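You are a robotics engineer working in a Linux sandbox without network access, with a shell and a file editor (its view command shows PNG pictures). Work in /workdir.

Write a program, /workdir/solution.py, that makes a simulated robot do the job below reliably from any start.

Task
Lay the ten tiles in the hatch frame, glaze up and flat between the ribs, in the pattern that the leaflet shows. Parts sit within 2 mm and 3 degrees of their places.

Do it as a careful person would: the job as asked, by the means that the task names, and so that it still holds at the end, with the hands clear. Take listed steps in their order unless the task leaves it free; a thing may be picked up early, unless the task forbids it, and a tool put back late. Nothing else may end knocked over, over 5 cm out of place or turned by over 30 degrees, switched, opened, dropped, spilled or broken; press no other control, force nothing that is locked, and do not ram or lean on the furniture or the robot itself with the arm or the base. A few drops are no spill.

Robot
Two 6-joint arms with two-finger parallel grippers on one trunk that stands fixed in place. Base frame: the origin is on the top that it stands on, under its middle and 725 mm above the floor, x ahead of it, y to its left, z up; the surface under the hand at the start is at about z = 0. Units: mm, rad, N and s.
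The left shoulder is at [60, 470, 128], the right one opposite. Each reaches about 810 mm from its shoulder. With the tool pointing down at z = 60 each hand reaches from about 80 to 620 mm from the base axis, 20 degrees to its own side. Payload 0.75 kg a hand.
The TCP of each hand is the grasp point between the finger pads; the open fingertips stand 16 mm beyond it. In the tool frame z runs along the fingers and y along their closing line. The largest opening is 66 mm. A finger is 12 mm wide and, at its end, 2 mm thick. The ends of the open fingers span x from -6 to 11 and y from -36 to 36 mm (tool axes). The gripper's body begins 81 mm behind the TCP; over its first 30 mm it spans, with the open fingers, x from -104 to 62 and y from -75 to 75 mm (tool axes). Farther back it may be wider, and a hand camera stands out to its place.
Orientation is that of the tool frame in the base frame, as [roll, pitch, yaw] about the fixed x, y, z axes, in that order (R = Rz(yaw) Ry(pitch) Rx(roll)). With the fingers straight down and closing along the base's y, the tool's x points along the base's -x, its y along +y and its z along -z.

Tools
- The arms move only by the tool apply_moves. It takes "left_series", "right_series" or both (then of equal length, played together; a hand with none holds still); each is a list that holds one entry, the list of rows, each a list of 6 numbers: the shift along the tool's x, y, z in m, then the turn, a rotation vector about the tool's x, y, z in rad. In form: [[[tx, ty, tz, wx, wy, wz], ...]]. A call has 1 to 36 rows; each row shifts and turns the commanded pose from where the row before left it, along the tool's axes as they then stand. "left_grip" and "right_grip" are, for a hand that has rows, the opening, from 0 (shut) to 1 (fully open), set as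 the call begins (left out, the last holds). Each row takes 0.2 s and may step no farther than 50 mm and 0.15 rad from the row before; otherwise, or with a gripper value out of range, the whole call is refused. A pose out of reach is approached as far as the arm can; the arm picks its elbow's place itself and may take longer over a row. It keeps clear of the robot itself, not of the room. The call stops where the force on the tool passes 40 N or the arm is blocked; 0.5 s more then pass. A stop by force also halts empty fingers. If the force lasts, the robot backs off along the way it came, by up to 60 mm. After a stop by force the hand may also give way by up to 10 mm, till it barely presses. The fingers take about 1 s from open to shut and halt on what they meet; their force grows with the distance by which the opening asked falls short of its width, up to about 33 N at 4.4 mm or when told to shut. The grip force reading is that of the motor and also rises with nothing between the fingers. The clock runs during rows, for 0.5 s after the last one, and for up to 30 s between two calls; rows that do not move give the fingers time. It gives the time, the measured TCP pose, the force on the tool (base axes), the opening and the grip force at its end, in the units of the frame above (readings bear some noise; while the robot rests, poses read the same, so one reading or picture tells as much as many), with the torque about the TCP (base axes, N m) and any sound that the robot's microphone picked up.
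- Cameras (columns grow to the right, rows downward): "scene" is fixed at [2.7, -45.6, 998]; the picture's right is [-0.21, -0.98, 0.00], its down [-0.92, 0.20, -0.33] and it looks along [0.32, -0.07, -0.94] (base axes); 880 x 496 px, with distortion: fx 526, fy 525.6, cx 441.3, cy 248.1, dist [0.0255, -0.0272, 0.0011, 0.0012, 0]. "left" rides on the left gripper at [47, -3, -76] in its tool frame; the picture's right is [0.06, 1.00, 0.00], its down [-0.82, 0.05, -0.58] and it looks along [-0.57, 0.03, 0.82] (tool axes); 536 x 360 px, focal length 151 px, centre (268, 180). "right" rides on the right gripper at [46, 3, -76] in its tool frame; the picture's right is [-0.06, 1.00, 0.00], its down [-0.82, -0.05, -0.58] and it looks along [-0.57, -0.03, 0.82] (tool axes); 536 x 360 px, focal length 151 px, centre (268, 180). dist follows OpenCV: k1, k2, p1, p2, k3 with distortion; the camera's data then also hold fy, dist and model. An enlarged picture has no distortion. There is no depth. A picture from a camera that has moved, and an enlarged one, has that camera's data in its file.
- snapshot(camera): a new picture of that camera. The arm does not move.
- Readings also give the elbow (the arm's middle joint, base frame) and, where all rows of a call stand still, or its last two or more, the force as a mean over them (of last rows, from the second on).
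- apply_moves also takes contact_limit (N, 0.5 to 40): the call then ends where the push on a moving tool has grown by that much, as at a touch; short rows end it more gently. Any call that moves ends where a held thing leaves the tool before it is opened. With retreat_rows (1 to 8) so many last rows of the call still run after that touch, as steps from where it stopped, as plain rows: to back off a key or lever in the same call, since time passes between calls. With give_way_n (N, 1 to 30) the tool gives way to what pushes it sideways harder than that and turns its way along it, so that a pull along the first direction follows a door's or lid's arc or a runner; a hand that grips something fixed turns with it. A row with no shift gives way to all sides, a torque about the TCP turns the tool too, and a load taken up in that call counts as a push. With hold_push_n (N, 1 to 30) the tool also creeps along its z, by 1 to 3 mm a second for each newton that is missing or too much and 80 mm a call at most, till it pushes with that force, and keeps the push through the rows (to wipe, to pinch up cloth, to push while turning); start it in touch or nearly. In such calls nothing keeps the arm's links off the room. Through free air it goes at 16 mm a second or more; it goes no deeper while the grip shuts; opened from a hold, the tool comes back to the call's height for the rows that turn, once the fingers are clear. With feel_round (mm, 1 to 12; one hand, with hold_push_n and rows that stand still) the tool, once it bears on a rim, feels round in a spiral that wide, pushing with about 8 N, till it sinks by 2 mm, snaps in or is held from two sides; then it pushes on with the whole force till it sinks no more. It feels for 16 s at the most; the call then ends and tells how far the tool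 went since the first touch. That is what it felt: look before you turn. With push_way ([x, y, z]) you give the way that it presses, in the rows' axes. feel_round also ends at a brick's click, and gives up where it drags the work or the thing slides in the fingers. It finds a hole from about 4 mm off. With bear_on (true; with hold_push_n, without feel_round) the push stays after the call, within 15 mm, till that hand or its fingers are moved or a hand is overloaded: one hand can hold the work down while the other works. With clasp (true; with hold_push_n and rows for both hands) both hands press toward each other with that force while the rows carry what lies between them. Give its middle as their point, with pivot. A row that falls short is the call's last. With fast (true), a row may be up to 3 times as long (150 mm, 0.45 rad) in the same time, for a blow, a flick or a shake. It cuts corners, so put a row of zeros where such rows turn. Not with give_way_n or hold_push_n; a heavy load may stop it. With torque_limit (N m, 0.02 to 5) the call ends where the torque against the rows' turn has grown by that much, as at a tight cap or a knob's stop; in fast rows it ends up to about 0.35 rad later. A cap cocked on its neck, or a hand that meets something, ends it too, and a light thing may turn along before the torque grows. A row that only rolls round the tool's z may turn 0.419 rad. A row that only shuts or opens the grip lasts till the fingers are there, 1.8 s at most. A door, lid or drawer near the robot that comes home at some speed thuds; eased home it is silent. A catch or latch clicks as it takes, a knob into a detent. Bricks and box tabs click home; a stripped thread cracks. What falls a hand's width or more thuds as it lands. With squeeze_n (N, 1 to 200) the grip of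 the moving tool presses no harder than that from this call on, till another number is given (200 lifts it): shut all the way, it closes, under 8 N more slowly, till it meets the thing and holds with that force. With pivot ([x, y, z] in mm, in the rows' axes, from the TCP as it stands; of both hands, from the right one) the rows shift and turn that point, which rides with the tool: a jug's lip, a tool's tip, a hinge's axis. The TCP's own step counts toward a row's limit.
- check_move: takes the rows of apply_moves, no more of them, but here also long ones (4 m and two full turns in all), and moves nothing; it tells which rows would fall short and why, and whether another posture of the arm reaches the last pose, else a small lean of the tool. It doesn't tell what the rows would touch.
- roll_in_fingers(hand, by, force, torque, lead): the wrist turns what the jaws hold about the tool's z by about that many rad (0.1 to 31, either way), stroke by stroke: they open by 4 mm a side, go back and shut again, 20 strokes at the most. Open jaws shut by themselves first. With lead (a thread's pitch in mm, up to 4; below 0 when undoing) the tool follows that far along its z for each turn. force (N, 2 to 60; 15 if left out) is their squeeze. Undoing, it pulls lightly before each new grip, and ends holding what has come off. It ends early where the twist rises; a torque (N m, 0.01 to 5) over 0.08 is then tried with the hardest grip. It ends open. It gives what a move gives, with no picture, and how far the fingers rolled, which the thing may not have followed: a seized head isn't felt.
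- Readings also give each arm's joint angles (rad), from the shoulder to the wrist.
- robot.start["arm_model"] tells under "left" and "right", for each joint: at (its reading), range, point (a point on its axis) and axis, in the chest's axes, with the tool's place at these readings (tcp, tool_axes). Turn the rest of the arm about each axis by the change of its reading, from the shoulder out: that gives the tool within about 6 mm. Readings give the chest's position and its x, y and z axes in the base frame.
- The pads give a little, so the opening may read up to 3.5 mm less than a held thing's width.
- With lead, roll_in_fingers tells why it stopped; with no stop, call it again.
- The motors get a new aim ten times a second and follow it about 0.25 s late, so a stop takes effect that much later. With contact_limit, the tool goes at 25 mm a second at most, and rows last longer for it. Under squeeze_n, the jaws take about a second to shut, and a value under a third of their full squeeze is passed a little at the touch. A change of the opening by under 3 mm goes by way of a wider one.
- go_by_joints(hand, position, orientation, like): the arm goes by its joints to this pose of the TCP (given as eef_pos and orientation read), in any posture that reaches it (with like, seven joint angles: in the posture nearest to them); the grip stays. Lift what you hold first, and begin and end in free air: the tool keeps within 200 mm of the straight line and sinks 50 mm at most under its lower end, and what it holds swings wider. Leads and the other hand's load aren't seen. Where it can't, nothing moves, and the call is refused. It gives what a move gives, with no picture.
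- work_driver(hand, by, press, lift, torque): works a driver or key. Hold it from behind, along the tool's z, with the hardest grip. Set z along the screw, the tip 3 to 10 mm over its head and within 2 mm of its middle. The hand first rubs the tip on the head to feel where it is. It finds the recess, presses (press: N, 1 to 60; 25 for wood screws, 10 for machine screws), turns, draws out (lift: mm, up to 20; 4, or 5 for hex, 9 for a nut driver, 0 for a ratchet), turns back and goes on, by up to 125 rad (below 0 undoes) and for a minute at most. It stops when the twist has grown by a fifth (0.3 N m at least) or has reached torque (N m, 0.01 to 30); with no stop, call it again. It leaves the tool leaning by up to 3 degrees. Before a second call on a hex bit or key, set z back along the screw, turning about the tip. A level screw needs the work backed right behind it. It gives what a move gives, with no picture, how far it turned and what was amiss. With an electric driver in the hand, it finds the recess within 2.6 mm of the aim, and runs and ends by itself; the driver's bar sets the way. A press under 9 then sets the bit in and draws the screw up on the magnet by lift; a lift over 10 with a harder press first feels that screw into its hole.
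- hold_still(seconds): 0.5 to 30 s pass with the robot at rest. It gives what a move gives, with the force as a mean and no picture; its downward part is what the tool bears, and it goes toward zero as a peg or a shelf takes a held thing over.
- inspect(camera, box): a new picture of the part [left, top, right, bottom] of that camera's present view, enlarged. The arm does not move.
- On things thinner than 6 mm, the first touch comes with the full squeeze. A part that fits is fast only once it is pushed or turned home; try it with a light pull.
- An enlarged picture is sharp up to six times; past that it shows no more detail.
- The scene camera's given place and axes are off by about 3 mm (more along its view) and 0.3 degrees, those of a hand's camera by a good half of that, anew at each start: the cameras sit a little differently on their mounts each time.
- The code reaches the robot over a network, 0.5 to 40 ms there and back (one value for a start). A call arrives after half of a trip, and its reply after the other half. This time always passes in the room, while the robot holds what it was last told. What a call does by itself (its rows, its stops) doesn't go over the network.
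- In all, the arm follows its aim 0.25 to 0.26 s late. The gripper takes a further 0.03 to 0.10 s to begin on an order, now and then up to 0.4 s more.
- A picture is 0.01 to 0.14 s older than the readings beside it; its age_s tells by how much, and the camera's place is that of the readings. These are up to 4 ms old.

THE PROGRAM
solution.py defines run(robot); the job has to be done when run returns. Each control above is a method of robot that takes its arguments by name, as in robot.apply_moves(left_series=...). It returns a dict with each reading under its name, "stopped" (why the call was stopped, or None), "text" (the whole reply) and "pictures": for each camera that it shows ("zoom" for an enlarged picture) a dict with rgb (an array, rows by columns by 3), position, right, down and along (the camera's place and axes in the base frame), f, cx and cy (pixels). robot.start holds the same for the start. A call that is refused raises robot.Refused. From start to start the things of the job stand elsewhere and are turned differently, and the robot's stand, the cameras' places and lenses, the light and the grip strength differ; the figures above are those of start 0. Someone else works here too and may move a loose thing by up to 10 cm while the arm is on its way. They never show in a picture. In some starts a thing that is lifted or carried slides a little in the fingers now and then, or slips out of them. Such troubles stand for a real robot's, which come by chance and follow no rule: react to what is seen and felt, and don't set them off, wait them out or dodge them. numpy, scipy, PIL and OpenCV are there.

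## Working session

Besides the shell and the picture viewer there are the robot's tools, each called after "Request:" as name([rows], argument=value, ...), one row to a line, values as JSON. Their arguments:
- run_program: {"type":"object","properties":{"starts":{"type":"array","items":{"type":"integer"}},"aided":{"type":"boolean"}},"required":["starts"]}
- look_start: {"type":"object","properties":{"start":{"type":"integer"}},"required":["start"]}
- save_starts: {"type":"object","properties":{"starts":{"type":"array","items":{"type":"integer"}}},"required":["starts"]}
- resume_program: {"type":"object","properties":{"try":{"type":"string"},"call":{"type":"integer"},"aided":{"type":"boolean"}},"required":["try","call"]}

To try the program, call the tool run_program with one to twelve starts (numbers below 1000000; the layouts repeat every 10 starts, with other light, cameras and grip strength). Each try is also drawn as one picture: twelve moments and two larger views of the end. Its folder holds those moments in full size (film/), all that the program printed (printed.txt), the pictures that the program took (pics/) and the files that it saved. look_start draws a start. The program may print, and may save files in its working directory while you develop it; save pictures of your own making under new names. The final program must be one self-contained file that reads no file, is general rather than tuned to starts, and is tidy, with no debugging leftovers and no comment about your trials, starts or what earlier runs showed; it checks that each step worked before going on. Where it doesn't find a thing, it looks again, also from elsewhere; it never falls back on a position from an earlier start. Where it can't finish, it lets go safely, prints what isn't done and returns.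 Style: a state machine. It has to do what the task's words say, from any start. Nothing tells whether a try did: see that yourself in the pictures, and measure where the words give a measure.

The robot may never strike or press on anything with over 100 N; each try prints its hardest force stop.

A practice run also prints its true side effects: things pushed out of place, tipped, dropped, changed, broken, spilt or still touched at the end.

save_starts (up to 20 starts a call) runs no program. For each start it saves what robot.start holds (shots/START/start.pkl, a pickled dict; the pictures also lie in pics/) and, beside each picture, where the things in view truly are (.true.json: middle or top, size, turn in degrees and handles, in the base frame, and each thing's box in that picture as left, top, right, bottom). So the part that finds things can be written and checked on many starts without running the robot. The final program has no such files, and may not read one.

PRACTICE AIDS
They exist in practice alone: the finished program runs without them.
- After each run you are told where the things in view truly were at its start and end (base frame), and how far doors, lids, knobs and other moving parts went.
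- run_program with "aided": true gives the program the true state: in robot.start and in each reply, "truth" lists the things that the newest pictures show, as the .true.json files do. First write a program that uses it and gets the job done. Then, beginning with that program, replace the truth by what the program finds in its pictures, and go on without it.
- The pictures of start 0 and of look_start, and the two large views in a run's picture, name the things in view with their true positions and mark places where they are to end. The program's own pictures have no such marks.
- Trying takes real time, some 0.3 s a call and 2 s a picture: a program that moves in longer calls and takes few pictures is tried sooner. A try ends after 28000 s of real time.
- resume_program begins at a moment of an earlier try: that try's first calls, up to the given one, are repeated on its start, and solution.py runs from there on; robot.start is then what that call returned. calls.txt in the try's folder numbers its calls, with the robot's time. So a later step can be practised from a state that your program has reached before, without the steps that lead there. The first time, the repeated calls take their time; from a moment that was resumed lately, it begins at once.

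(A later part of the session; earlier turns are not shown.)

```bash
cd /workdir; cat src/c_fit.py
```

```text
# ---------------------------------------------------------------- fitting outlines to pictures

# Points on a thing's edges, 1 mm apart, the edges' ways, their outward sides, weights and a detector.
Edges = namedtuple("Edges", "points ways sides weights detect")
# The pose in the camera's axes, its covariance, and how many points were seen and agree.
Fit = namedtuple("Fit", "pose spread seen agree")
STRIDE = 0.5  # px between the samples across an edge
PITCH = 6.0  # px between the places where an edge is crossed
SCATTER = 1.0  # px; more than one point's noise, since neighbouring points share their errors
UP = np.array([0.0, 0.0, 1.0])


def spread_of(shift, height, tilt, yaw):
    return np.diag(np.array([shift, shift, height, tilt, tilt, yaw], float) ** 2)


def sound(fit, share, least):
    return fit.agree >= max(least, share * fit.seen)


def merit(fit):
    return fit.agree - 0.6 * fit.seen


def surprise(T, expected, spread):
    """The squared distance of a pose from the one expected, in units of its covariance."""
    error = twist_of(inverse(expected) @ T)
    return error @ np.linalg.solve(spread, error)


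def slope_of(profiles):
    return gaussian_filter1d(profiles, 1.5, axis=1, order=1, truncate=3) / STRIDE


def light_of(rgb):
    return (rgb / 255) ** 2.2


def either_side(signal, scales):
    """The means of a signal over some 2 mm inside and outside of each sample."""
    inside, outside = np.zeros_like(signal), np.zeros_like(signal)
    for k, scale in enumerate(scales):
        near, far = (int(round(v)) for v in np.array([0.4, 2.2]) * max(scale, 1.5) / STRIDE)
        window = np.r_[np.zeros(far + near + 1), np.ones(far - near) / (far - near)]
        inside[k], outside[k] = (np.convolve(np.nan_to_num(signal[k]), w, "same") for w in (window, window[::-1]))
    return inside, outside


# A detector takes the colours across an edge and the px per mm. It gives a response that peaks
# at the edge, and a gate from 0 to 1 for how well the surroundings suit that edge.

def brightening(profiles, _):
    return slope_of(np.log(profiles.mean(2) + 30)) / 0.07, 1.0


def shade_end(profiles, _):
    """The end of a dark wall. What is lighter than the ground before it counts as that ground."""
    log = np.log(profiles.mean(2) + 30)
    ground = np.nan_to_num(np.fmax.reduce(log[:, :log.shape[1] // 3], 1, keepdims=True), nan=9)
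    return slope_of(np.minimum(log, ground + 0.08)) / 0.04, 1.0


def band_end(profiles, scales):
    """The end of a light band; thin lines don't count."""
    log = np.log(profiles.mean(2) + 30)
    bands = [grey_opening(np.nan_to_num(row), int(2.6 * scale / STRIDE) + 1) for row, scale in zip(log, scales)]
    return -slope_of(bands + 0 * log) / 0.07, 1.0


def light_line(profiles, scales):
    log = np.log(profiles.mean(2) + 30)
    widths = np.maximum(1.1, 0.6 * scales) / STRIDE
    return np.array([-gaussian_filter1d(row, width, order=2, truncate=3) * width ** 2 / 0.02
                     for row, width in zip(log, widths)]), 1.0


def black_end(profiles, scales):
    light = light_of(profiles).mean(2) + 0.006
    inside, outside = either_side(light, scales)
    gate = np.clip((outside / (inside + 1e-6) - 1.1) / 0.5, 0, 1)
    return slope_of(light) / np.nan_to_num(light).mean(1, keepdims=True).clip(0.01) / 0.08, gate


def tint_end(glaze, grey):
    """A detector for the end of a glaze's tint, which neither shadows nor reflections change much."""
    def tint_of(rgb):
        light = light_of(rgb) / grey
        return light - light.mean(-1, keepdims=True)

    strength = np.linalg.norm(tint_of(glaze)) + 1e-4
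    hue = tint_of(glaze) / strength

    def detect(profiles, scales):
        tint = tint_of(profiles) / strength
        off_hue = np.abs(tint @ np.cross(hue, np.ones(3) / np.sqrt(3)))
        signal = np.maximum(0, tint @ hue - np.maximum(0, 1.5 * off_hue - 0.2))
        inside, outside = either_side(signal, scales)
        return -slope_of(signal) / 0.06, np.clip(((inside - outside) / (inside + 0.05) - 0.25) / 0.35, 0, 1)
    return detect


def thinned(picture, T, edges):
    """The edge points that are in the picture, evenly spaced there."""
    at = picture.project(T, edges.points)
    run = np.cumsum(np.linalg.norm(picture.project(T, edges.points + edges.ways) - at, axis=1))
    keep = (np.diff(run // PITCH, prepend=0) > 0) & (edges.weights > 0)
    keep &= ((at > 0) & (at < picture.hidden.shape[::-1])).all(1)
    return Edges(*(part[keep] for part in edges[:4]), edges.detect)


def cross_edges(picture, T, edges, reach):
    """Looks across each edge point. Gives the pixel shift per twist, and the candidates:
    for each its point's number, its offset in px and its strength."""
    at = picture.project(T, edges.points)
    tangent = picture.project(T, edges.points + edges.ways) - at
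    tangent /= np.linalg.norm(tangent, axis=1)[:, None]
    normal = np.c_[-tangent[:, 1], tangent[:, 0]]
    scales = ((picture.project(T, edges.points + edges.sides) - at) * normal).sum(1)
    normal *= np.where(scales < 0, -1, 1)[:, None]
    steps = np.arange(-reach - 14, reach + 14.1, STRIDE)
    pixels = (at[:, None, None] + steps[:, None, None] * normal[:, None, None]
              + np.linspace(-0.6, 0.6, 7)[:, None] * PITCH * tangent[:, None, None])
    profiles = picture.sample(pixels.reshape(len(at), -1, 2)).reshape(len(at), -1, 7, 3).mean(2)
    response, gate = edges.detect(profiles, np.clip(np.abs(scales), 0.3, 5))
    strength = np.nan_to_num(np.maximum(response, 0) / (1 + np.abs(response)) * gate)
    a, b, c = response[:, :-2], response[:, 1:-1], response[:, 2:]
    i, k = np.nonzero((b > a) & (b >= c) & (strength[:, 1:-1] > 0.15) & (np.abs(steps[1:-1]) <= reach))
    offsets = steps[k + 1] + STRIDE * 0.5 * (a - c)[i, k] / (a - 2 * b + c)[i, k]
    X = carry(T, edges.points)
    pull = np.c_[normal, -(normal * X[:, :2]).sum(1) / X[:, 2]] * picture.f[0] / X[:, 2:] @ T[:3, :3]
    seen = np.isfinite(response[:, len(steps) // 2])
    return np.c_[pull, np.cross(edges.points, pull)], i, offsets, strength[i, k + 1], seen


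def fit_outline(picture, start, spread, edges_at, reaches):
    """The pose near `start` (covariance `spread`) at which the most edge points agree with the
    picture. edges_at(T) lists the edges to be seen at the pose T."""
    root, T, rng = np.linalg.cholesky(spread), start, np.random.default_rng(0)
    for reach in reaches:
        rows, offsets, strengths, worths, owners, seen = [], [], [], [], [], 0
        for edges in edges_at(T):
            edges = thinned(picture, T, edges)
            if len(edges.points):
                J, i, offset, strength, visible = cross_edges(picture, T, edges, reach)
                rows.append(J[i] @ root)
                offsets.append(offset)
                strengths.append(strength)
                worths.append(edges.weights[i])
                owners.append(i + 10000 * len(rows))
                seen += edges.weights[visible].sum()
        if sum(map(len, rows)) < 6:
            return Fit(start, spread, seen, 0)
        A, d, w, worths, owners = map(np.concatenate, (rows, offsets, strengths, worths, owners))
        prior = np.linalg.solve(root, twist_of(inverse(T) @ start))
        d, w = d - A @ prior, w * worths

        def score(X, width):
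            return np.exp(-0.5 * ((X @ A.T - d) / width) ** 2) @ w - 0.5 * (X ** 2).sum(1)

        picks = rng.choice(len(d), (1500 if reach > 4 else 50, 7), p=w ** 2 / (w ** 2).sum())
        B = A[picks].transpose(0, 2, 1)
        X = np.linalg.solve(B @ A[picks] + 0.25 * np.eye(6), B @ d[picks][..., None])[..., 0]
        X = np.vstack([-prior, X[np.argsort(-score(X, 1.2))[:25]]])
        for width in (1.5, 1.2, 1.0, 0.8, 0.8, 0.8):
            trust = w * np.exp(-0.5 * ((X @ A.T - d) / width) ** 2) / SCATTER ** 2
            H = (A.T * trust[:, None]) @ A + np.eye(6)
            X = np.linalg.solve(H, ((trust * d) @ A)[..., None])[..., 0]
        best = score(X, 0.8).argmax()
        T = T @ twist(root @ (X[best] + prior))
    close = np.abs(A @ X[best] - d) < 1.2
    agree = sum(dict(zip(owners[close], worths[close])).values())
    return Fit(T, root @ np.linalg.inv(H[best]) @ root.T, seen, agree)


def box_points(colour, margin=0.0):
    half = np.array(SIZES[colour]) / 2 + margin
    return np.vstack([corners(half), corners(half, THICK)])


def cover(picture, tiles, margin):
    """A mask of what some tiles hide, given as (colour, pose in the camera's axes)."""
    mask = np.zeros(picture.hidden.shape, np.uint8)
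    for colour, T in tiles:
        pixels = picture.project(T, box_points(colour, margin))
        cv2.fillConvexPoly(mask, cv2.convexHull(np.round(pixels).astype(np.int32)), 1)
    return mask > 0


def glaze_of(picture, T, colour):
    """The colour that the picture shows on a tile at the pose T; None if too little is seen."""
    half = np.array(SIZES[colour]) / 2 - 2.5
    x, y = np.meshgrid(np.linspace(-half[0], half[0], 24), np.linspace(-half[1], half[1], 14))
    rgb = picture.sample(picture.project(T, np.dstack([x, y, 0 * x + THICK]))).reshape(-1, 3)
    rgb = rgb[np.isfinite(rgb[:, 0])]
    return np.median(rgb, 0) if len(rgb) > 25 else None


def edges_of(segments, eye, inset):
    """Points on level edges, their ways, outward sides, and the slant at which `eye` sees them:
    above zero it looks over the edge from inside."""
    points, ways = along(segments, 1.0, inset)
    sides = np.cross(ways, UP)
    return points, ways, sides, ((points - eye) * sides).sum(1) / (eye[2] - points[:, 2])


def tile_edges(picture, T, colour, near=0.15):
    """A tile's rounded top edge, and the white border of a square one. The sides that face the
    camera are less sharp, and have the weight `near`."""
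    glaze, eye, half = glaze_of(picture, T, colour), inverse(T)[:3, 3], np.array(SIZES[colour]) / 2
    if glaze is None:
        return []
    points, ways, sides, slant = edges_of(outline(half, THICK), eye, 2.5)
    inward = 0.08 + ROUNDING * (1 + slant - np.hypot(1, slant)) * np.where(slant > 0, 1, 0.5)
    if colour == "black":
        inward = np.where(slant > 0, inward, 0.08 + FLANK * slant)
    groups = [Edges(points - inward[:, None] * sides, ways, sides, np.where(slant > -0.06, 1, near),
                    black_end if colour == "black" else tint_end(glaze, picture.grey()))]
    if half[0] == half[1]:
        points, ways, sides, _ = edges_of(outline(half - BORDER, THICK), eye, 2.5)
        groups.append(Edges(points, ways, sides, np.ones(len(points)), light_line))
    return groups


def fit_tile(picture, colour, start, spread, reaches=(14, 4, 3)):
    return fit_outline(picture, start, spread, lambda T: tile_edges(picture, T, colour), reaches)


def frame_edges(picture, T, laid):
    """Ribs, rim and the tiles `laid`, given as (colour, pose in the frame)."""
    eye = inverse(T)[:3, 3]
    covered = cover(picture, [(colour, T @ place) for colour, place in laid], 1.0)

    def clear(points, ways, sides, weights, detect):
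        u = np.clip(np.round(picture.project(T, points)).astype(int), 0, np.array(covered.shape[::-1]) - 1)
        return Edges(points, ways, sides, weights * ~covered[u[:, 1], u[:, 0]], detect)

    points, ways, sides, slant = edges_of([((*a, CREST), (*b, CREST)) for a, b in RIBS], eye, 0)
    between_crossings = np.abs((points * ways).sum(1) % 26 - 13) < 10
    groups = [clear(points, ways, sides, 1.0 * between_crossings, light_line)]
    points, ways, sides, slant = edges_of(outline(INNER, WALL), eye, 4)
    groups.append(clear(points, ways, sides, np.clip(slant / 0.2, 0, 1), shade_end))
    points, ways, sides, slant = edges_of(outline(OUTER, RIM), eye, 4)
    groups.append(clear(points, ways, sides, np.full(len(points), 0.3), band_end))
    for colour, place in laid:
        R = place[:3, :3].T
        groups += [Edges(carry(place, e.points), e.ways @ R, e.sides @ R, 0.3 * e.weights, e.detect)
                   for e in tile_edges(picture, T @ place, colour, near=0)]
    return groups


def fit_frame(picture, start, spread, laid=(), reaches=(14, 5, 3)):
    return fit_outline(picture, start, spread, lambda T: frame_edges(picture, T, laid), reaches)


def sweep_frame(picture, start, spread, seed):
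    """Searches widely for the pose at which the frame's lines run along edges of the picture."""
    field = edge_field(np.log(picture.rgb + 10), picture.hidden, 1.0)
    points, ways = along(frame_lines(), 9)
    rng, mean = np.random.default_rng(seed), np.zeros(6)
    for blur, count in zip((14, 11, 8, 6, 5, 4, 3, 2, 1.5), (5000, *[1200] * 8)):
        draws = rng.multivariate_normal(mean, spread, count)
        R = (start[:3, :3] @ turn(draws[:, 3:])).transpose(0, 2, 1)
        X, E = points @ R + carry(start, draws[:, :3])[:, None], ways @ R
        u = X[..., :2] / np.maximum(X[..., 2:], 1.0)
        t = E[..., :2] - u * E[..., 2:]
        g = cv2.remap(cv2.GaussianBlur(field, (0, 0), blur),
                      (u * picture.f + picture.centre).astype(np.float32), None, cv2.INTER_LINEAR)
        scores = -((g[..., 0] * (t[..., 0] ** 2 - t[..., 1] ** 2) + g[..., 1] * 2 * t[..., 0] * t[..., 1])
                   / (t ** 2).sum(-1)).sum(1)
        best = draws[np.argsort(-scores)[:40]]
        mean = best[:6].mean(0)
        spread = 1.2 * (best - mean).T @ (best - mean) / len(best)
    return start @ twist(mean)


# ---------------------------------------------------------------- the fingers in the picture

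# A hand's axes: origin between the fingertips, x to the camera's side, y along the closing line,
# z up the fingers.
HAND = pose((2.3, 0, 16), np.diag([1.0, -1.0, -1.0]))  # in the tool's axes


def finger_line(gap, side):
    """A finger's outline in the hand's axes: knuckle, back, tip, inner edge and root."""
    points = np.array([[21, 55, 60], [21, 20, 57], [13, 20, 40], [5, 1.8, 0], [5, 0, 0],
                       [-5, 0, 0], [-23.5, 5.5, 50], [-60, 0, 80], [-60, 300, 80], [5, 300, 70]])
    return (points + [0, gap / 2, 0]) * [1, side, 1]


def hide_fingers(picture, mount, gap):
    mask = np.zeros(picture.hidden.shape, np.uint8)
    for side in (-1, 1):
        pixels = picture.project(inverse(mount), finger_line(gap, side))
        cv2.fillPoly(mask, [np.round(pixels).astype(np.int32)], 1)
    picture.hidden = cv2.dilate(mask, np.ones((5, 5))) > 0


def fit_fingers(picture, mount, gap):
    """The hand's pose in the camera's axes, from the outline of its fingertips."""
    groups = []
    for side in (-1, 1):
        back, outer, a, b, inner = finger_line(gap, side)[2:7]
        for segment, weight in (((outer + 0.4 * (back - outer), outer), 0.5), ((a, b), 1),
                                ((b, b + 0.5 * (inner - b)), 0.5)):
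            points, ways = along([segment], 1.0, inset=1.5)
            sides = side * np.cross(ways, points - mount[:3, 3])
            sides /= np.linalg.norm(sides, axis=1)[:, None]
            groups.append(Edges(points, ways, sides, np.full(len(points), weight), brightening))
    return fit_outline(picture, inverse(mount), spread_of(3, 3, 0.003, 0.003), lambda T: groups, (45, 8, 3))
```

```bash
cd /workdir; cat src/d_arm.py src/e_plan.py
```

```text
# ---------------------------------------------------------------- the arms

JOINTS = [0, 1, 3, 4, 5, 6]  # of the seven angles that are read, these move
OPEN = 66.0
WRIST = (0, 0, 216)  # in the hand's axes
REACH = 601.0  # of the wrist from the shoulder, with the elbow still a little bent
EASY_REACH = 580.0
TRAVEL = 45.0  # height of the fingertips on the way
CLOSE_VIEW = [103, 0, 433, 222]  # the part of a hand's picture that shows the work
TIP_VIEW = [198, 110, 338, 204]


class Chain:
    """An arm's geometry as the robot gives it, from the joints to the hand."""

    def __init__(self, start, name):
        model, chest = start["arm_model"][name], np.array(start["chest position"], float)
        self.at = np.array(model["at"])[JOINTS]
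        self.points = np.array(model["point"])[JOINTS] + chest
        self.axes = np.array(model["axis"], float)[JOINTS]
        self.axes /= np.linalg.norm(self.axes, axis=1)[:, None]
        self.limits = np.array(model["range"])[JOINTS]
        u, _, vt = np.linalg.svd(np.array(model["tool_axes"]).T)
        self.hand = pose(np.array(model["tcp"]) + chest, u @ vt) @ HAND

    def forward(self, q):
        """The hand's pose, and where each joint's axis lies and points."""
        T, points, axes = np.eye(4), [], []
        for point, axis, R in zip(self.points, self.axes, turn(self.axes * (q - self.at)[:, None])):
            points.append(carry(T, point))
            axes.append(T[:3, :3] @ axis)
            T = T @ pose(point - R @ point, R)
        return T @ self.hand, np.array(points), np.array(axes)

    def jacobian(self, q, point=None):
        """Shift of a point that rides with the hand, and the hand's turn, for each joint."""
        T, points, axes = self.forward(q)
        point = T[:3, 3] if point is None else point
        return T, np.vstack([np.cross(axes, point - points).T, axes.T])

    def solve(self, target, q):
        """The joint angles near q for a pose of the hand; None if there are none."""
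        weights = np.array([1, 1, 1, 300, 300, 300])
        for _ in range(40):
            T, J = self.jacobian(q)
            error = weights * np.r_[target[:3, 3] - T[:3, 3], turn_of(target[:3, :3] @ T[:3, :3].T)]
            if np.abs(error).max() < 0.005:
                return q
            J *= weights[:, None]
            step = np.linalg.solve(J.T @ J + 4 * np.eye(6), J.T @ error)
            q = q + step * min(1, 0.5 / np.abs(step).max())
        return None

    def posture(self, target, q):
        """Joint angles for any pose of the hand that points about downward, or None."""
        def bearing(T):
            return np.arctan2(*(T[:2, 3] - self.points[0, :2])[::-1])

        if np.linalg.norm(carry(target, WRIST) - self.points[1]) > REACH:
            return None
        now, q = self.forward(q)[0], q.copy()
        swing = wrapped(bearing(target) - bearing(now))
        q[0] += np.sign(self.axes[0, 2]) * swing
        q[5] += np.sign(self.axes[5, 2]) * (yaw_of(target) - yaw_of(now) - swing)
        q = self.solve(target, q)
        return None if q is None else wrapped(q)

    def load(self, q):
        """A measure of the torque that the arm's weight puts on each joint."""
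        T, points, axes = self.forward(q)
        masses = [((points[1] + points[2]) / 2, 2), ((points[2] + points[4]) / 2, 3),
                  (0.65 * points[4] + 0.35 * T[:3, 3], 6)]
        return np.array([sum(np.cross(UP, at - points[j]) @ axes[j] for at, reach in masses if j < reach)
                         for j in range(6)]) / 1000


class Calibration:
    """How the true joint angles differ from those read: an offset each and a bend under load.
    A Kalman filter learns both from the things that the hand's camera sees on the table."""

    def __init__(self, chain):
        self.chain = chain
        self.state = np.zeros(12)
        self.spread = np.diag(np.r_[0.02, 0.02, 0.03, 0.04, 0.05, 0.04, 0, 0.02, 0.04, 0.05, 0.05, 0] ** 2)

    def true(self, q):
        return q + self.state[:6] + self.state[6:] * self.chain.load(q)

    def read(self, true):
        q = true - self.state[:6]
        for _ in range(2):
            q = q + true - self.true(q)
        return q

    def hand(self, q):
        return self.chain.forward(self.true(q))[0]

    def effect(self, q, place):
        """How a thing seen at `place` seems to move, in its own axes, with each state."""
        J = np.kron(np.eye(2), place[:3, :3].T) @ self.chain.jacobian(self.true(q), place[:3, 3])[1]
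        return np.hstack([J, J * self.chain.load(q)])

    def doubt(self, q, place):
        J = self.effect(q, place)
        return J @ self.spread @ J.T + spread_of(1.0, 0.8, 0.008, 0.008)

    def learn(self, q, in_hand, place, spread):
        """A thing that lies at `place` was seen at `in_hand`, both together within `spread`."""
        self.spread = self.spread + np.diag(np.r_[np.full(6, 0.001), np.zeros(6)] ** 2)
        before, noise = self.state, spread + spread_of(0.7, 0.5, 0.005, 0.005)
        for _ in range(2):
            seen = self.hand(q) @ in_hand
            J = self.effect(q, seen)
            error = twist_of(inverse(seen) @ place) + J @ (self.state - before)
            S = J @ self.spread @ J.T + noise
            S = S + noise * max(0, error @ np.linalg.solve(S, error) / 8 - 1)
            gain = self.spread @ J.T @ np.linalg.inv(S)
            self.state = before + gain @ error
        self.spread = self.spread - gain @ J @ self.spread


class Friction:
    """How far each joint comes to rest from its command. A Kalman filter learns it move by move.

    Its state is, in groups of six: the error of the commanded pose as it is kept here; each joint's
    sag under load; its dead band; the band's growth with load; its overshoot after a long way;
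    and a remainder that holds only nearby."""

    NOISE = np.radians([0.1, 0.18, 0.25, 0.1, 0.14, 0.14])
    NEARBY = np.radians(0.15)

    def __init__(self, chain):
        self.chain, self.pivot = chain, None
        self.state = np.radians([[0] * 6, [0, 1.45, 0.9, 0, 0, 0], [0.16, 0.57, 0.55, 0.13, 0.15, 0.12],
                                 [0, 0.66, 0, 0, 0, 0], [0, 0.07, 0.15, 0, 0, 0], [0] * 6]).ravel()
        self.spread = np.diag(np.radians([[0] * 6, [0, 0.2, 0.5, 0, 0, 0], [0.04, 0.15, 0.1, 0.04, 0.04, 0.04],
                                          [0, 0.2, 0, 0, 0, 0], [0.05, 0.1, 0.1, 0.05, 0.05, 0.05],
                                          [0.15] * 6]).ravel() ** 2)

    def terms(self, q, change):
        load, way = self.chain.load(q), np.clip(change / np.radians(0.02), -1, 1)
        parts = (load, -way, -way * np.abs(load), np.tanh(change / 0.1), np.ones(6))
        return np.hstack([np.diag(part) for part in parts])

    def command(self, q, change=np.zeros(6)):
        """The command that ends a change of the joints at q; without a change, that keeps them there."""
        return q - self.terms(q, change) @ self.state[6:]

    def doubt_command(self, hand, shift):
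        self.pivot = hand[:3, 3]
        self.spread[:6], self.spread[:, :6] = 0, 0
        self.spread[:6, :6] = spread_of(shift, shift, 0.003 * shift, 0.003 * shift)

    def learn(self, start, q, end):
        """A move from `start` to q ended at `end`. Gives the correction of the commanded pose."""
        change, miss = q - start, end - q
        kept = np.r_[np.ones(30), np.full(6, np.exp(-np.abs(change).max() / 0.7 - 0.03))]
        self.state = self.state * kept
        self.spread = self.spread * np.outer(kept, kept) + np.diag(1 - kept ** 2) * self.NEARBY ** 2
        moved = (end - start) * np.sign(change) > np.radians(0.03)
        used = (np.abs(change) > np.radians(0.02)) & (moved | (miss * change < 0))
        H = np.hstack([np.linalg.pinv(self.chain.jacobian(q, self.pivot)[1]), self.terms(q, change)])[used]
        S = H @ self.spread @ H.T + np.diag(self.NOISE[used] ** 2)
        S += np.diag(np.maximum(0, miss[used] ** 2 / 6 - np.diag(S)))
        gain = self.spread @ H.T @ np.linalg.inv(S)
        self.state, self.spread = self.state + gain @ miss[used], self.spread - gain @ H @ self.spread
        correction = pose(self.pivot) @ twist(self.state[:6]) @ pose(-self.pivot)
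        self.state[:6] = 0
        return correction


class Halted(Exception):
    """The robot ended a move early."""


class Arm:
    """Moves one hand to poses in the base frame, and takes its pictures.

    The joints stick: each trails its command by a band of friction. A move therefore aims that
    far past its end and then relaxes to the middle of the band, where the joint stays put."""

    def __init__(self, robot, name):
        self.robot, self.name = robot, name
        self.chain = Chain(robot.start, name)
        self.calibration, self.friction = Calibration(self.chain), Friction(self.chain)
        self.shoulder = pose(self.chain.points[1])
        self.note(robot.start)
        self.command = self.chain.forward(self.friction.command(self.q))[0]
        self.friction.doubt_command(self.command, 3.0)
        self.mount = inverse(self.hand()) @ Picture(robot.start["pictures"][name]).place
        self.knows_fingers = False

    def note(self, reply):
        tool = pose(reply[self.name + "_eef_pos"],
                    Rotation.from_euler("xyz", reply[self.name + "_orientation"]).as_matrix())
        rough = np.array(reply[self.name + "_joint angles"])[JOINTS]
        exact = self.chain.solve(tool @ HAND, rough)
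        self.q = rough if exact is None else exact
        self.gap = reply[self.name + "_finger_gap"]

    def hand(self):
        return self.calibration.hand(self.q)

    def camera(self):
        return self.hand() @ self.mount

    def look(self, box=CLOSE_VIEW):
        if box is None:
            picture = Picture(self.robot.snapshot(camera=self.name)["pictures"][self.name])
        else:
            picture = Picture(self.robot.inspect(camera=self.name, box=box)["pictures"]["zoom"])
        hide_fingers(picture, self.mount, self.gap)
        return picture

    def find_fingers(self):
        """Measures where the camera truly sits, from the open fingertips in its picture."""
        if self.knows_fingers or self.gap < OPEN - 2:
            return
        picture = self.look(TIP_VIEW)
        picture.hidden[:] = False
        fit = fit_fingers(picture, self.mount, OPEN)
        if sound(fit, 0.88, 30):
            self.mount, self.knows_fingers = inverse(fit.pose), True

    def joints(self, target, margin=0.03):
        """The readings at which the hand is at `target`, or None if it can't get there."""
        true = self.chain.posture(target, self.calibration.true(self.q))
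        if true is None:
            return None
        q = self.calibration.read(true)
        inside = (q > self.chain.limits[:, 0] + margin) & (q < self.chain.limits[:, 1] - margin)
        return q if inside.all() else None

    def play(self, poses, opening=None):
        """Commands the hand, as the readings know it, through some poses."""
        rows = []
        for target in poses:
            step = twist_of(inverse(self.command @ inverse(HAND)) @ target @ inverse(HAND))
            count = int(max(np.linalg.norm(step[:3]) / 49, np.linalg.norm(step[3:]) / 0.148)) + 1
            for k in range(count):
                shift = turn(-step[3:] * k / count) @ step[:3] / count
                rows.append([*map(float, shift / 1000), *map(float, step[3:] / count)])
            self.command = target
        grip = {} if opening is None else {self.name + "_grip": float(np.clip(opening / OPEN, 0, 1))}
        for part in np.array_split(np.array(rows), (len(rows) + 35) // 36):
            reply = self.robot.apply_moves(**{self.name + "_series": [part.tolist()]}, **grip)
            self.note(reply)
            if reply["stopped"]:
                self.halt(reply["stopped"])

    def halt(self, reason):
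        """After a stop, the robot counts its rows from where the hand is."""
        self.command = self.chain.forward(self.q)[0]
        self.friction.doubt_command(self.command, 7.0)
        raise Halted(reason)

    def grip(self, opening):
        self.play([self.command] * (2 + int(abs(opening - self.gap) / 12)), opening)

    def way_to(self, q, speed):
        """Commands that lead to the readings q in a straight line that keeps off the arm's own base."""
        change = q - self.q
        ends = [self.chain.forward(k)[0] for k in (self.q, q)]
        length = np.linalg.norm(ends[1][:3, 3] - ends[0][:3, 3])
        count = int(max(length / speed, np.abs(change).max() / 0.55) * 1.25 / 0.2) + 1
        least = min(250, *(apart(end, self.shoulder) for end in ends))
        poses = []
        for share in np.sin(np.arange(1, count + 1) / count * np.pi / 2) ** 1.5:
            between = self.q + share * change
            position = ends[0][:3, 3] + share * (ends[1][:3, 3] - ends[0][:3, 3])
            outward = position[:2] - self.shoulder[:2, 3]
            position[:2] += outward * max(0, least / np.linalg.norm(outward) - 1)
            aim = self.chain.forward(self.friction.command(between, change))[0]
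            aim[:3, 3] += position - self.chain.forward(between)[0][:3, 3]
            poses.append(aim)
        return poses + poses[-1:]

    def drive(self, q, speed=170.0, opening=None, touching=False):
        start = self.q
        self.play(self.way_to(q, speed) + [self.chain.forward(self.friction.command(q))[0]], opening)
        if np.linalg.norm((self.chain.forward(self.q)[0] - self.chain.forward(q)[0])[:3, 3]) > 40:
            self.halt("the arm fell short")
        if not touching:
            self.command = self.friction.learn(start, q, self.q) @ self.command

    def aim(self, target):
        q = self.joints(target)
        if q is None:
            raise Halted("out of reach")
        return q

    def go(self, target, speed=170.0, opening=None, touching=False):
        self.drive(self.aim(target), speed, opening, touching)

    def rub(self, target, strokes):
        """Presses on the way to `target` and swings the wrist, which draws the fingertips about."""
        q = self.aim(target)
        pressing = self.friction.command(q, q - self.q)
        J = self.chain.jacobian(self.calibration.true(q))[1][:2, 3:5]
        swings = [np.r_[0, 0, 0, np.linalg.solve(J, stroke), 0] for stroke in strokes]
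        self.play(self.way_to(q, 20) + [self.chain.forward(pressing + swing)[0] for swing in swings])

    def error(self, target):
        hand = self.hand()
        return np.r_[target[:3, 3] - hand[:3, 3], turn_of(target[:3, :3] @ hand[:3, :3].T)]

    def is_at(self, target, shift, height, tilt, yaw):
        return (np.abs(self.error(target)) < [shift, shift, height, tilt, tilt, yaw]).all()

    def settle(self, target, shift, height, tilt=0.015, yaw=0.005, tries=8):
        """Corrects till the hand is within the given bounds of `target`. The wrist has the least
        friction, so it does all that it can; the big joints move only where they must."""
        bounds = np.array([shift, shift, height, tilt, tilt, yaw])
        for _ in range(tries):
            error = self.error(target) / bounds
            if np.abs(error).max() < 1:
                return
            J = self.chain.jacobian(self.calibration.true(self.q))[1] / bounds[:, None]
            weights = np.array([5, 5, 2, 1, 1, 5])
            for big in ([], [0], [1], [2], [0, 1], [0, 2], [1, 2], [0, 1, 2]):
                moving, change = big + [3, 4, 5], np.zeros(6)
                change[moving] = np.linalg.lstsq(weights[:, None] * J[:, moving], weights * error, None)[0]
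                if np.abs(error - J @ change).max() < 0.8:
                    break
            self.drive(self.q + np.clip(change, -0.1, 0.1), 40)

    def rise(self, height, leeway=4.0):
        """Lifts the fingertips to a height, drawing in where the arm is too short for that."""
        hand = self.hand()
        if hand[2, 3] < height - leeway:
            self.go(self.within_reach(raised(hand, height - hand[2, 3])), 120)

    def within_reach(self, target):
        target = target.copy()
        wrist = carry(target, WRIST) - self.shoulder[:3, 3]
        allowed = np.sqrt((REACH - 3) ** 2 - wrist[2] ** 2)
        target[:2, 3] -= wrist[:2] * max(0, 1 - allowed / np.linalg.norm(wrist[:2]))
        return target

    def leaning(self, target):
        """The pose, leant a little about the fingertips where that spares the arm a full stretch."""
        wrist = carry(target, WRIST) - self.shoulder[:3, 3]
        angle = np.clip((np.linalg.norm(wrist) - EASY_REACH) / WRIST[2], 0, 0.07)
        axis = np.cross(wrist, UP) / np.linalg.norm(wrist[:2])
        return pose(target[:3, 3], turn(angle * axis) @ target[:3, :3])

    def travel(self, target, opening=None):
        """Goes to `target` over everything that lies on the table."""
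        unsure = 2.5 * np.sqrt(self.calibration.doubt(self.q, flat(*target[:2, 3], 0))[2, 2])
        clear = TRAVEL + unsure
        if apart(self.hand(), target) > 25:
            self.rise(clear, 8)
        self.go(self.within_reach(raised(target, max(0, clear - target[2, 3]))), opening=opening)


# ---------------------------------------------------------------- what lies where, and how to take it

DEPTH = 5.0  # how far the fingertips reach down a tile's side
BODY = [(x, side * y, 97) for x, y in ((-104, 35), (-25, 75), (25, 75), (75, 25)) for side in (-1, 1)]
RELAY_COST = 4.5  # of passing a tile to the other arm by way of the table

Tile = namedtuple("Tile", "colour place")
# The hand's pose in the tile's axes, and the tile's width between the fingers.
Grip = namedtuple("Grip", "hand width")


def alike(colour, place):
    """The poses in which a tile looks the same as at `place`."""
    square = SIZES[colour][0] == SIZES[colour][1]
    return [place @ flat(0, 0, k * QUARTER) for k in range(0, 4, 1 if square else 2)]


def grips(colour):
    for k in range(4):
        width = SIZES[colour][1 - k % 2]
        if width < OPEN:
            for pitch in (0, 0.14, -0.14, 0.3, -0.3):
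                yield Grip(flat(0, 0, k * QUARTER, THICK - DEPTH) @ twist((0, 0, 0, 0, pitch, 0)), width)


def fingertips(hand, gap):
    return carry(hand, [(x, side * (gap / 2 + 1.5), 0) for x in (-6, 0, 6) for side in (-1, 1)])


def strain(arm, hand):
    """How awkward a pose of the hand is: by the arm's stretch, and by how near the gripper's body
    comes to the leaflet at the back, the arm's own base and the trunk."""
    q = arm.joints(hand)
    if q is None or abs(q[5]) > arm.chain.limits[5, 1] - 0.25:
        return np.inf
    body = carry(hand, BODY)[:, :2]
    excess = [(np.linalg.norm(carry(hand, WRIST) - arm.shoulder[:3, 3]) - 540) / 22,
              (body[:, 0].max() - 470) / 35,
              (150 - np.linalg.norm(body - arm.shoulder[:2, 3], axis=1).min()) / 25,
              (100 - np.linalg.norm(body, axis=1).min()) / 20]
    return (np.maximum(excess, 0) ** 2).sum() + 0.08 * q[5] ** 2


class World:
    """Where the frame and the tiles are believed to be."""

    def __init__(self):
        self.frame = None
        self.loose = []  # tiles, in the base frame
        self.laid = {}  # for each filled slot, the tile's pose in the frame
        self.misleading = []  # tiles that were not there on a closer look
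        self.failed_grips = []  # the arm and its hand's pose for each pick that came to nothing

    def laid_tiles(self):
        return [Tile(slot.colour, place) for slot, place in self.laid.items()]

    def lacking(self, colour):
        return sum(slot.colour == colour for slot in SLOTS if slot not in self.laid)

    def complete(self):
        return self.frame is not None and len(self.loose) + len(self.laid) >= len(SLOTS)

    def forget(self, tile):
        self.loose = [other for other in self.loose if other is not tile]

    def is_laid(self, tile):
        return self.frame is not None and any(
            colour == tile.colour and apart(self.frame @ place, tile.place) < 22
            for colour, place in self.laid_tiles())

    def others(self, tile):
        """All tiles but one, loose or laid, in the base frame."""
        return ([other for other in self.loose if other is not tile]
                + [Tile(colour, self.frame @ place) for colour, place in self.laid_tiles()])

    def is_astray(self, tile):
        """Whether a loose tile lies on the frame or on another tile."""
        return tile.place[2, 3] > 6 or (np.abs((inverse(self.frame) @ tile.place)[:2, 3]) < OUTER).all()

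    def blocks(self, tile, slot):
        points = along(outline(np.array(SIZES[tile.colour]) / 2 - 3), 8)[0]
        points = carry(inverse(self.frame @ slot_pose(slot)) @ tile.place, points)
        return self.is_astray(tile) and (np.abs(points[:, :2]) < np.array(SIZES[slot.colour]) / 2).all(1).any()

    def notice(self, plan, slack, trusted):
        """Takes up the loose tiles of a plan; a trusted one overrules what was known."""
        loose = []
        for colour in SIZES:
            seen = [Tile(colour, place) for place in plan.tiles(colour, slack)]
            seen = sorted((tile for tile in seen if not self.is_laid(tile)), key=lambda tile: sum(
                other.colour == colour and apart(other.place, tile.place) < 20 for other in self.misleading))
            known = [tile for tile in self.loose if tile.colour == colour]
            first, second = (seen, known) if trusted else (known, seen)
            for tile in first:
                second.sort(key=lambda other: -apart(other.place, tile.place))
                if second and apart(second[-1].place, tile.place) < (30 if trusted else 70):
                    second.pop()
            loose += (first + second)[:self.lacking(colour)]
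        self.loose = loose

    def guess(self, plan, colour):
        """Tiles that a plan may show besides those known, short of those that misled before."""
        return [Tile(colour, place) for place in plan.guesses(colour, self.others(None))
                if sum(other.colour == colour and apart(other.place, place) < 20 for other in self.misleading) < 2]

    def room(self, points, without=None):
        """For each point, the distance to the nearest thing that stands higher than it."""
        boxes = [(place, np.array(SIZES[colour]) / 2, place[2, 3] + THICK) for colour, place in self.others(without)]
        boxes += [(self.frame, OUTER, RIDGE), (self.frame @ pose((0, OUTER[1], 0)), (25, 18), RIDGE)]
        room = np.full(points.shape[:-1], np.inf)
        for place, half, top in boxes:
            beyond = np.maximum(np.abs(carry(inverse(place), points)[..., :2]) - half, 0)
            room = np.minimum(room, np.where(points[..., 2] < top, np.linalg.norm(beyond, axis=-1), np.inf))
        return room

    def finger_room(self, tile, grip):
        return self.room(fingertips(tile.place @ grip.hand, grip.width), tile).min()

    def pick_cost(self, arm, tile, grip):
        crowding = max(0, 14 - self.finger_room(tile, grip)) / 2.5
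        pitch = np.arccos(min(1, grip.hand[2, 2]))
        return strain(arm, arm.leaning(raised(tile.place @ grip.hand, 12))) + crowding ** 2 + 45 * pitch

    def beside_tiles(self, hand, width):
        """Whether the fingers, holding a tile in its slot, come down on a neighbour."""
        return self.room(fingertips(level(hand, RIM), width + 6)).min() < 2

    def best_goal(self, arm, slot, grip):
        """The cost and the pose in the frame of the best way round to lay a tile so gripped."""
        options = []
        for goal in alike(slot.colour, slot_pose(slot)):
            hand = goal @ grip.hand
            outlook = np.abs(carry(hand, (60, 0, 0))[:2]) - INNER
            cost = (strain(arm, raised(self.frame @ hand, 20)) + max(0, outlook.max() + 20) / 25
                    + self.beside_tiles(self.frame @ hand, grip.width))
            options.append((cost, goal))
        return min(options, key=lambda option: option[0])

    def best_pick(self, arms, slot):
        """The arm, tile and grip that best fill or clear a slot, and whether that arm lays the tile."""
        tiles = [tile for tile in self.loose if self.blocks(tile, slot)]
        tiles = tiles or [tile for tile in self.loose if tile.colour == slot.colour]
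        laying = {arm: [self.best_goal(arm, slot, grip)[0] for grip in grips(slot.colour)] for arm in arms}
        least, best = np.inf, None
        for arm, other in (arms, arms[::-1]):
            relay = RELAY_COST + min(laying[other])
            for tile in tiles:
                for k, grip in enumerate(grips(tile.colour)):
                    direct = laying[arm][k] if tile.colour == slot.colour else np.inf
                    cost = (self.pick_cost(arm, tile, grip) + min(direct, relay) - 30 * self.is_astray(tile)
                            + sum(failed is arm and apart(hand, tile.place) < 25
                                  and (tile.place @ grip.hand)[:3, 0] @ hand[:3, 0] > 0.9
                                  for failed, hand in self.failed_grips) * 4)
                    if cost < least:
                        least, best = cost, (arm, tile, grip, direct <= relay)
        return best

    def free_place(self, arm, taker, colour, grip):
        """A free place on the table where `arm` can set a tile down and `taker` can pick it up."""
        ring = along(outline(np.array(SIZES[colour]) / 2), 12)[0]
        places = [flat(x, y, yaw) for x in range(130, 440, 15) for y in range(-240, 241, 15)
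                  for yaw in np.arange(6) * np.pi / 6]
        places = [place for place in places if max(apart(place, a.shoulder) for a in (arm, taker)) < 590]
        room = self.room(np.array([carry(place, ring) for place in places])).min(1)
        crowding = (np.maximum(0, 40 - room) / 9) ** 2
        rough = [max(0, max(apart(place, a.shoulder) for a in (arm, taker)) - 500) / 25
                 + max(0, 190 - place[0, 3]) / 30 for place in places] + crowding
        least, best = np.inf, None
        for k in np.argsort(rough)[:25]:
            taking = min(self.pick_cost(taker, Tile(colour, places[k]), option)
                         for option in grips(colour) if option.hand[2, 2] > 0.999)
            for place in alike(colour, places[k]):
                cost = crowding[k] + taking + strain(arm, raised(place @ grip.hand, 20))
                if cost < least and room[k] > 8:
                    least, best = cost, place
        return best
```

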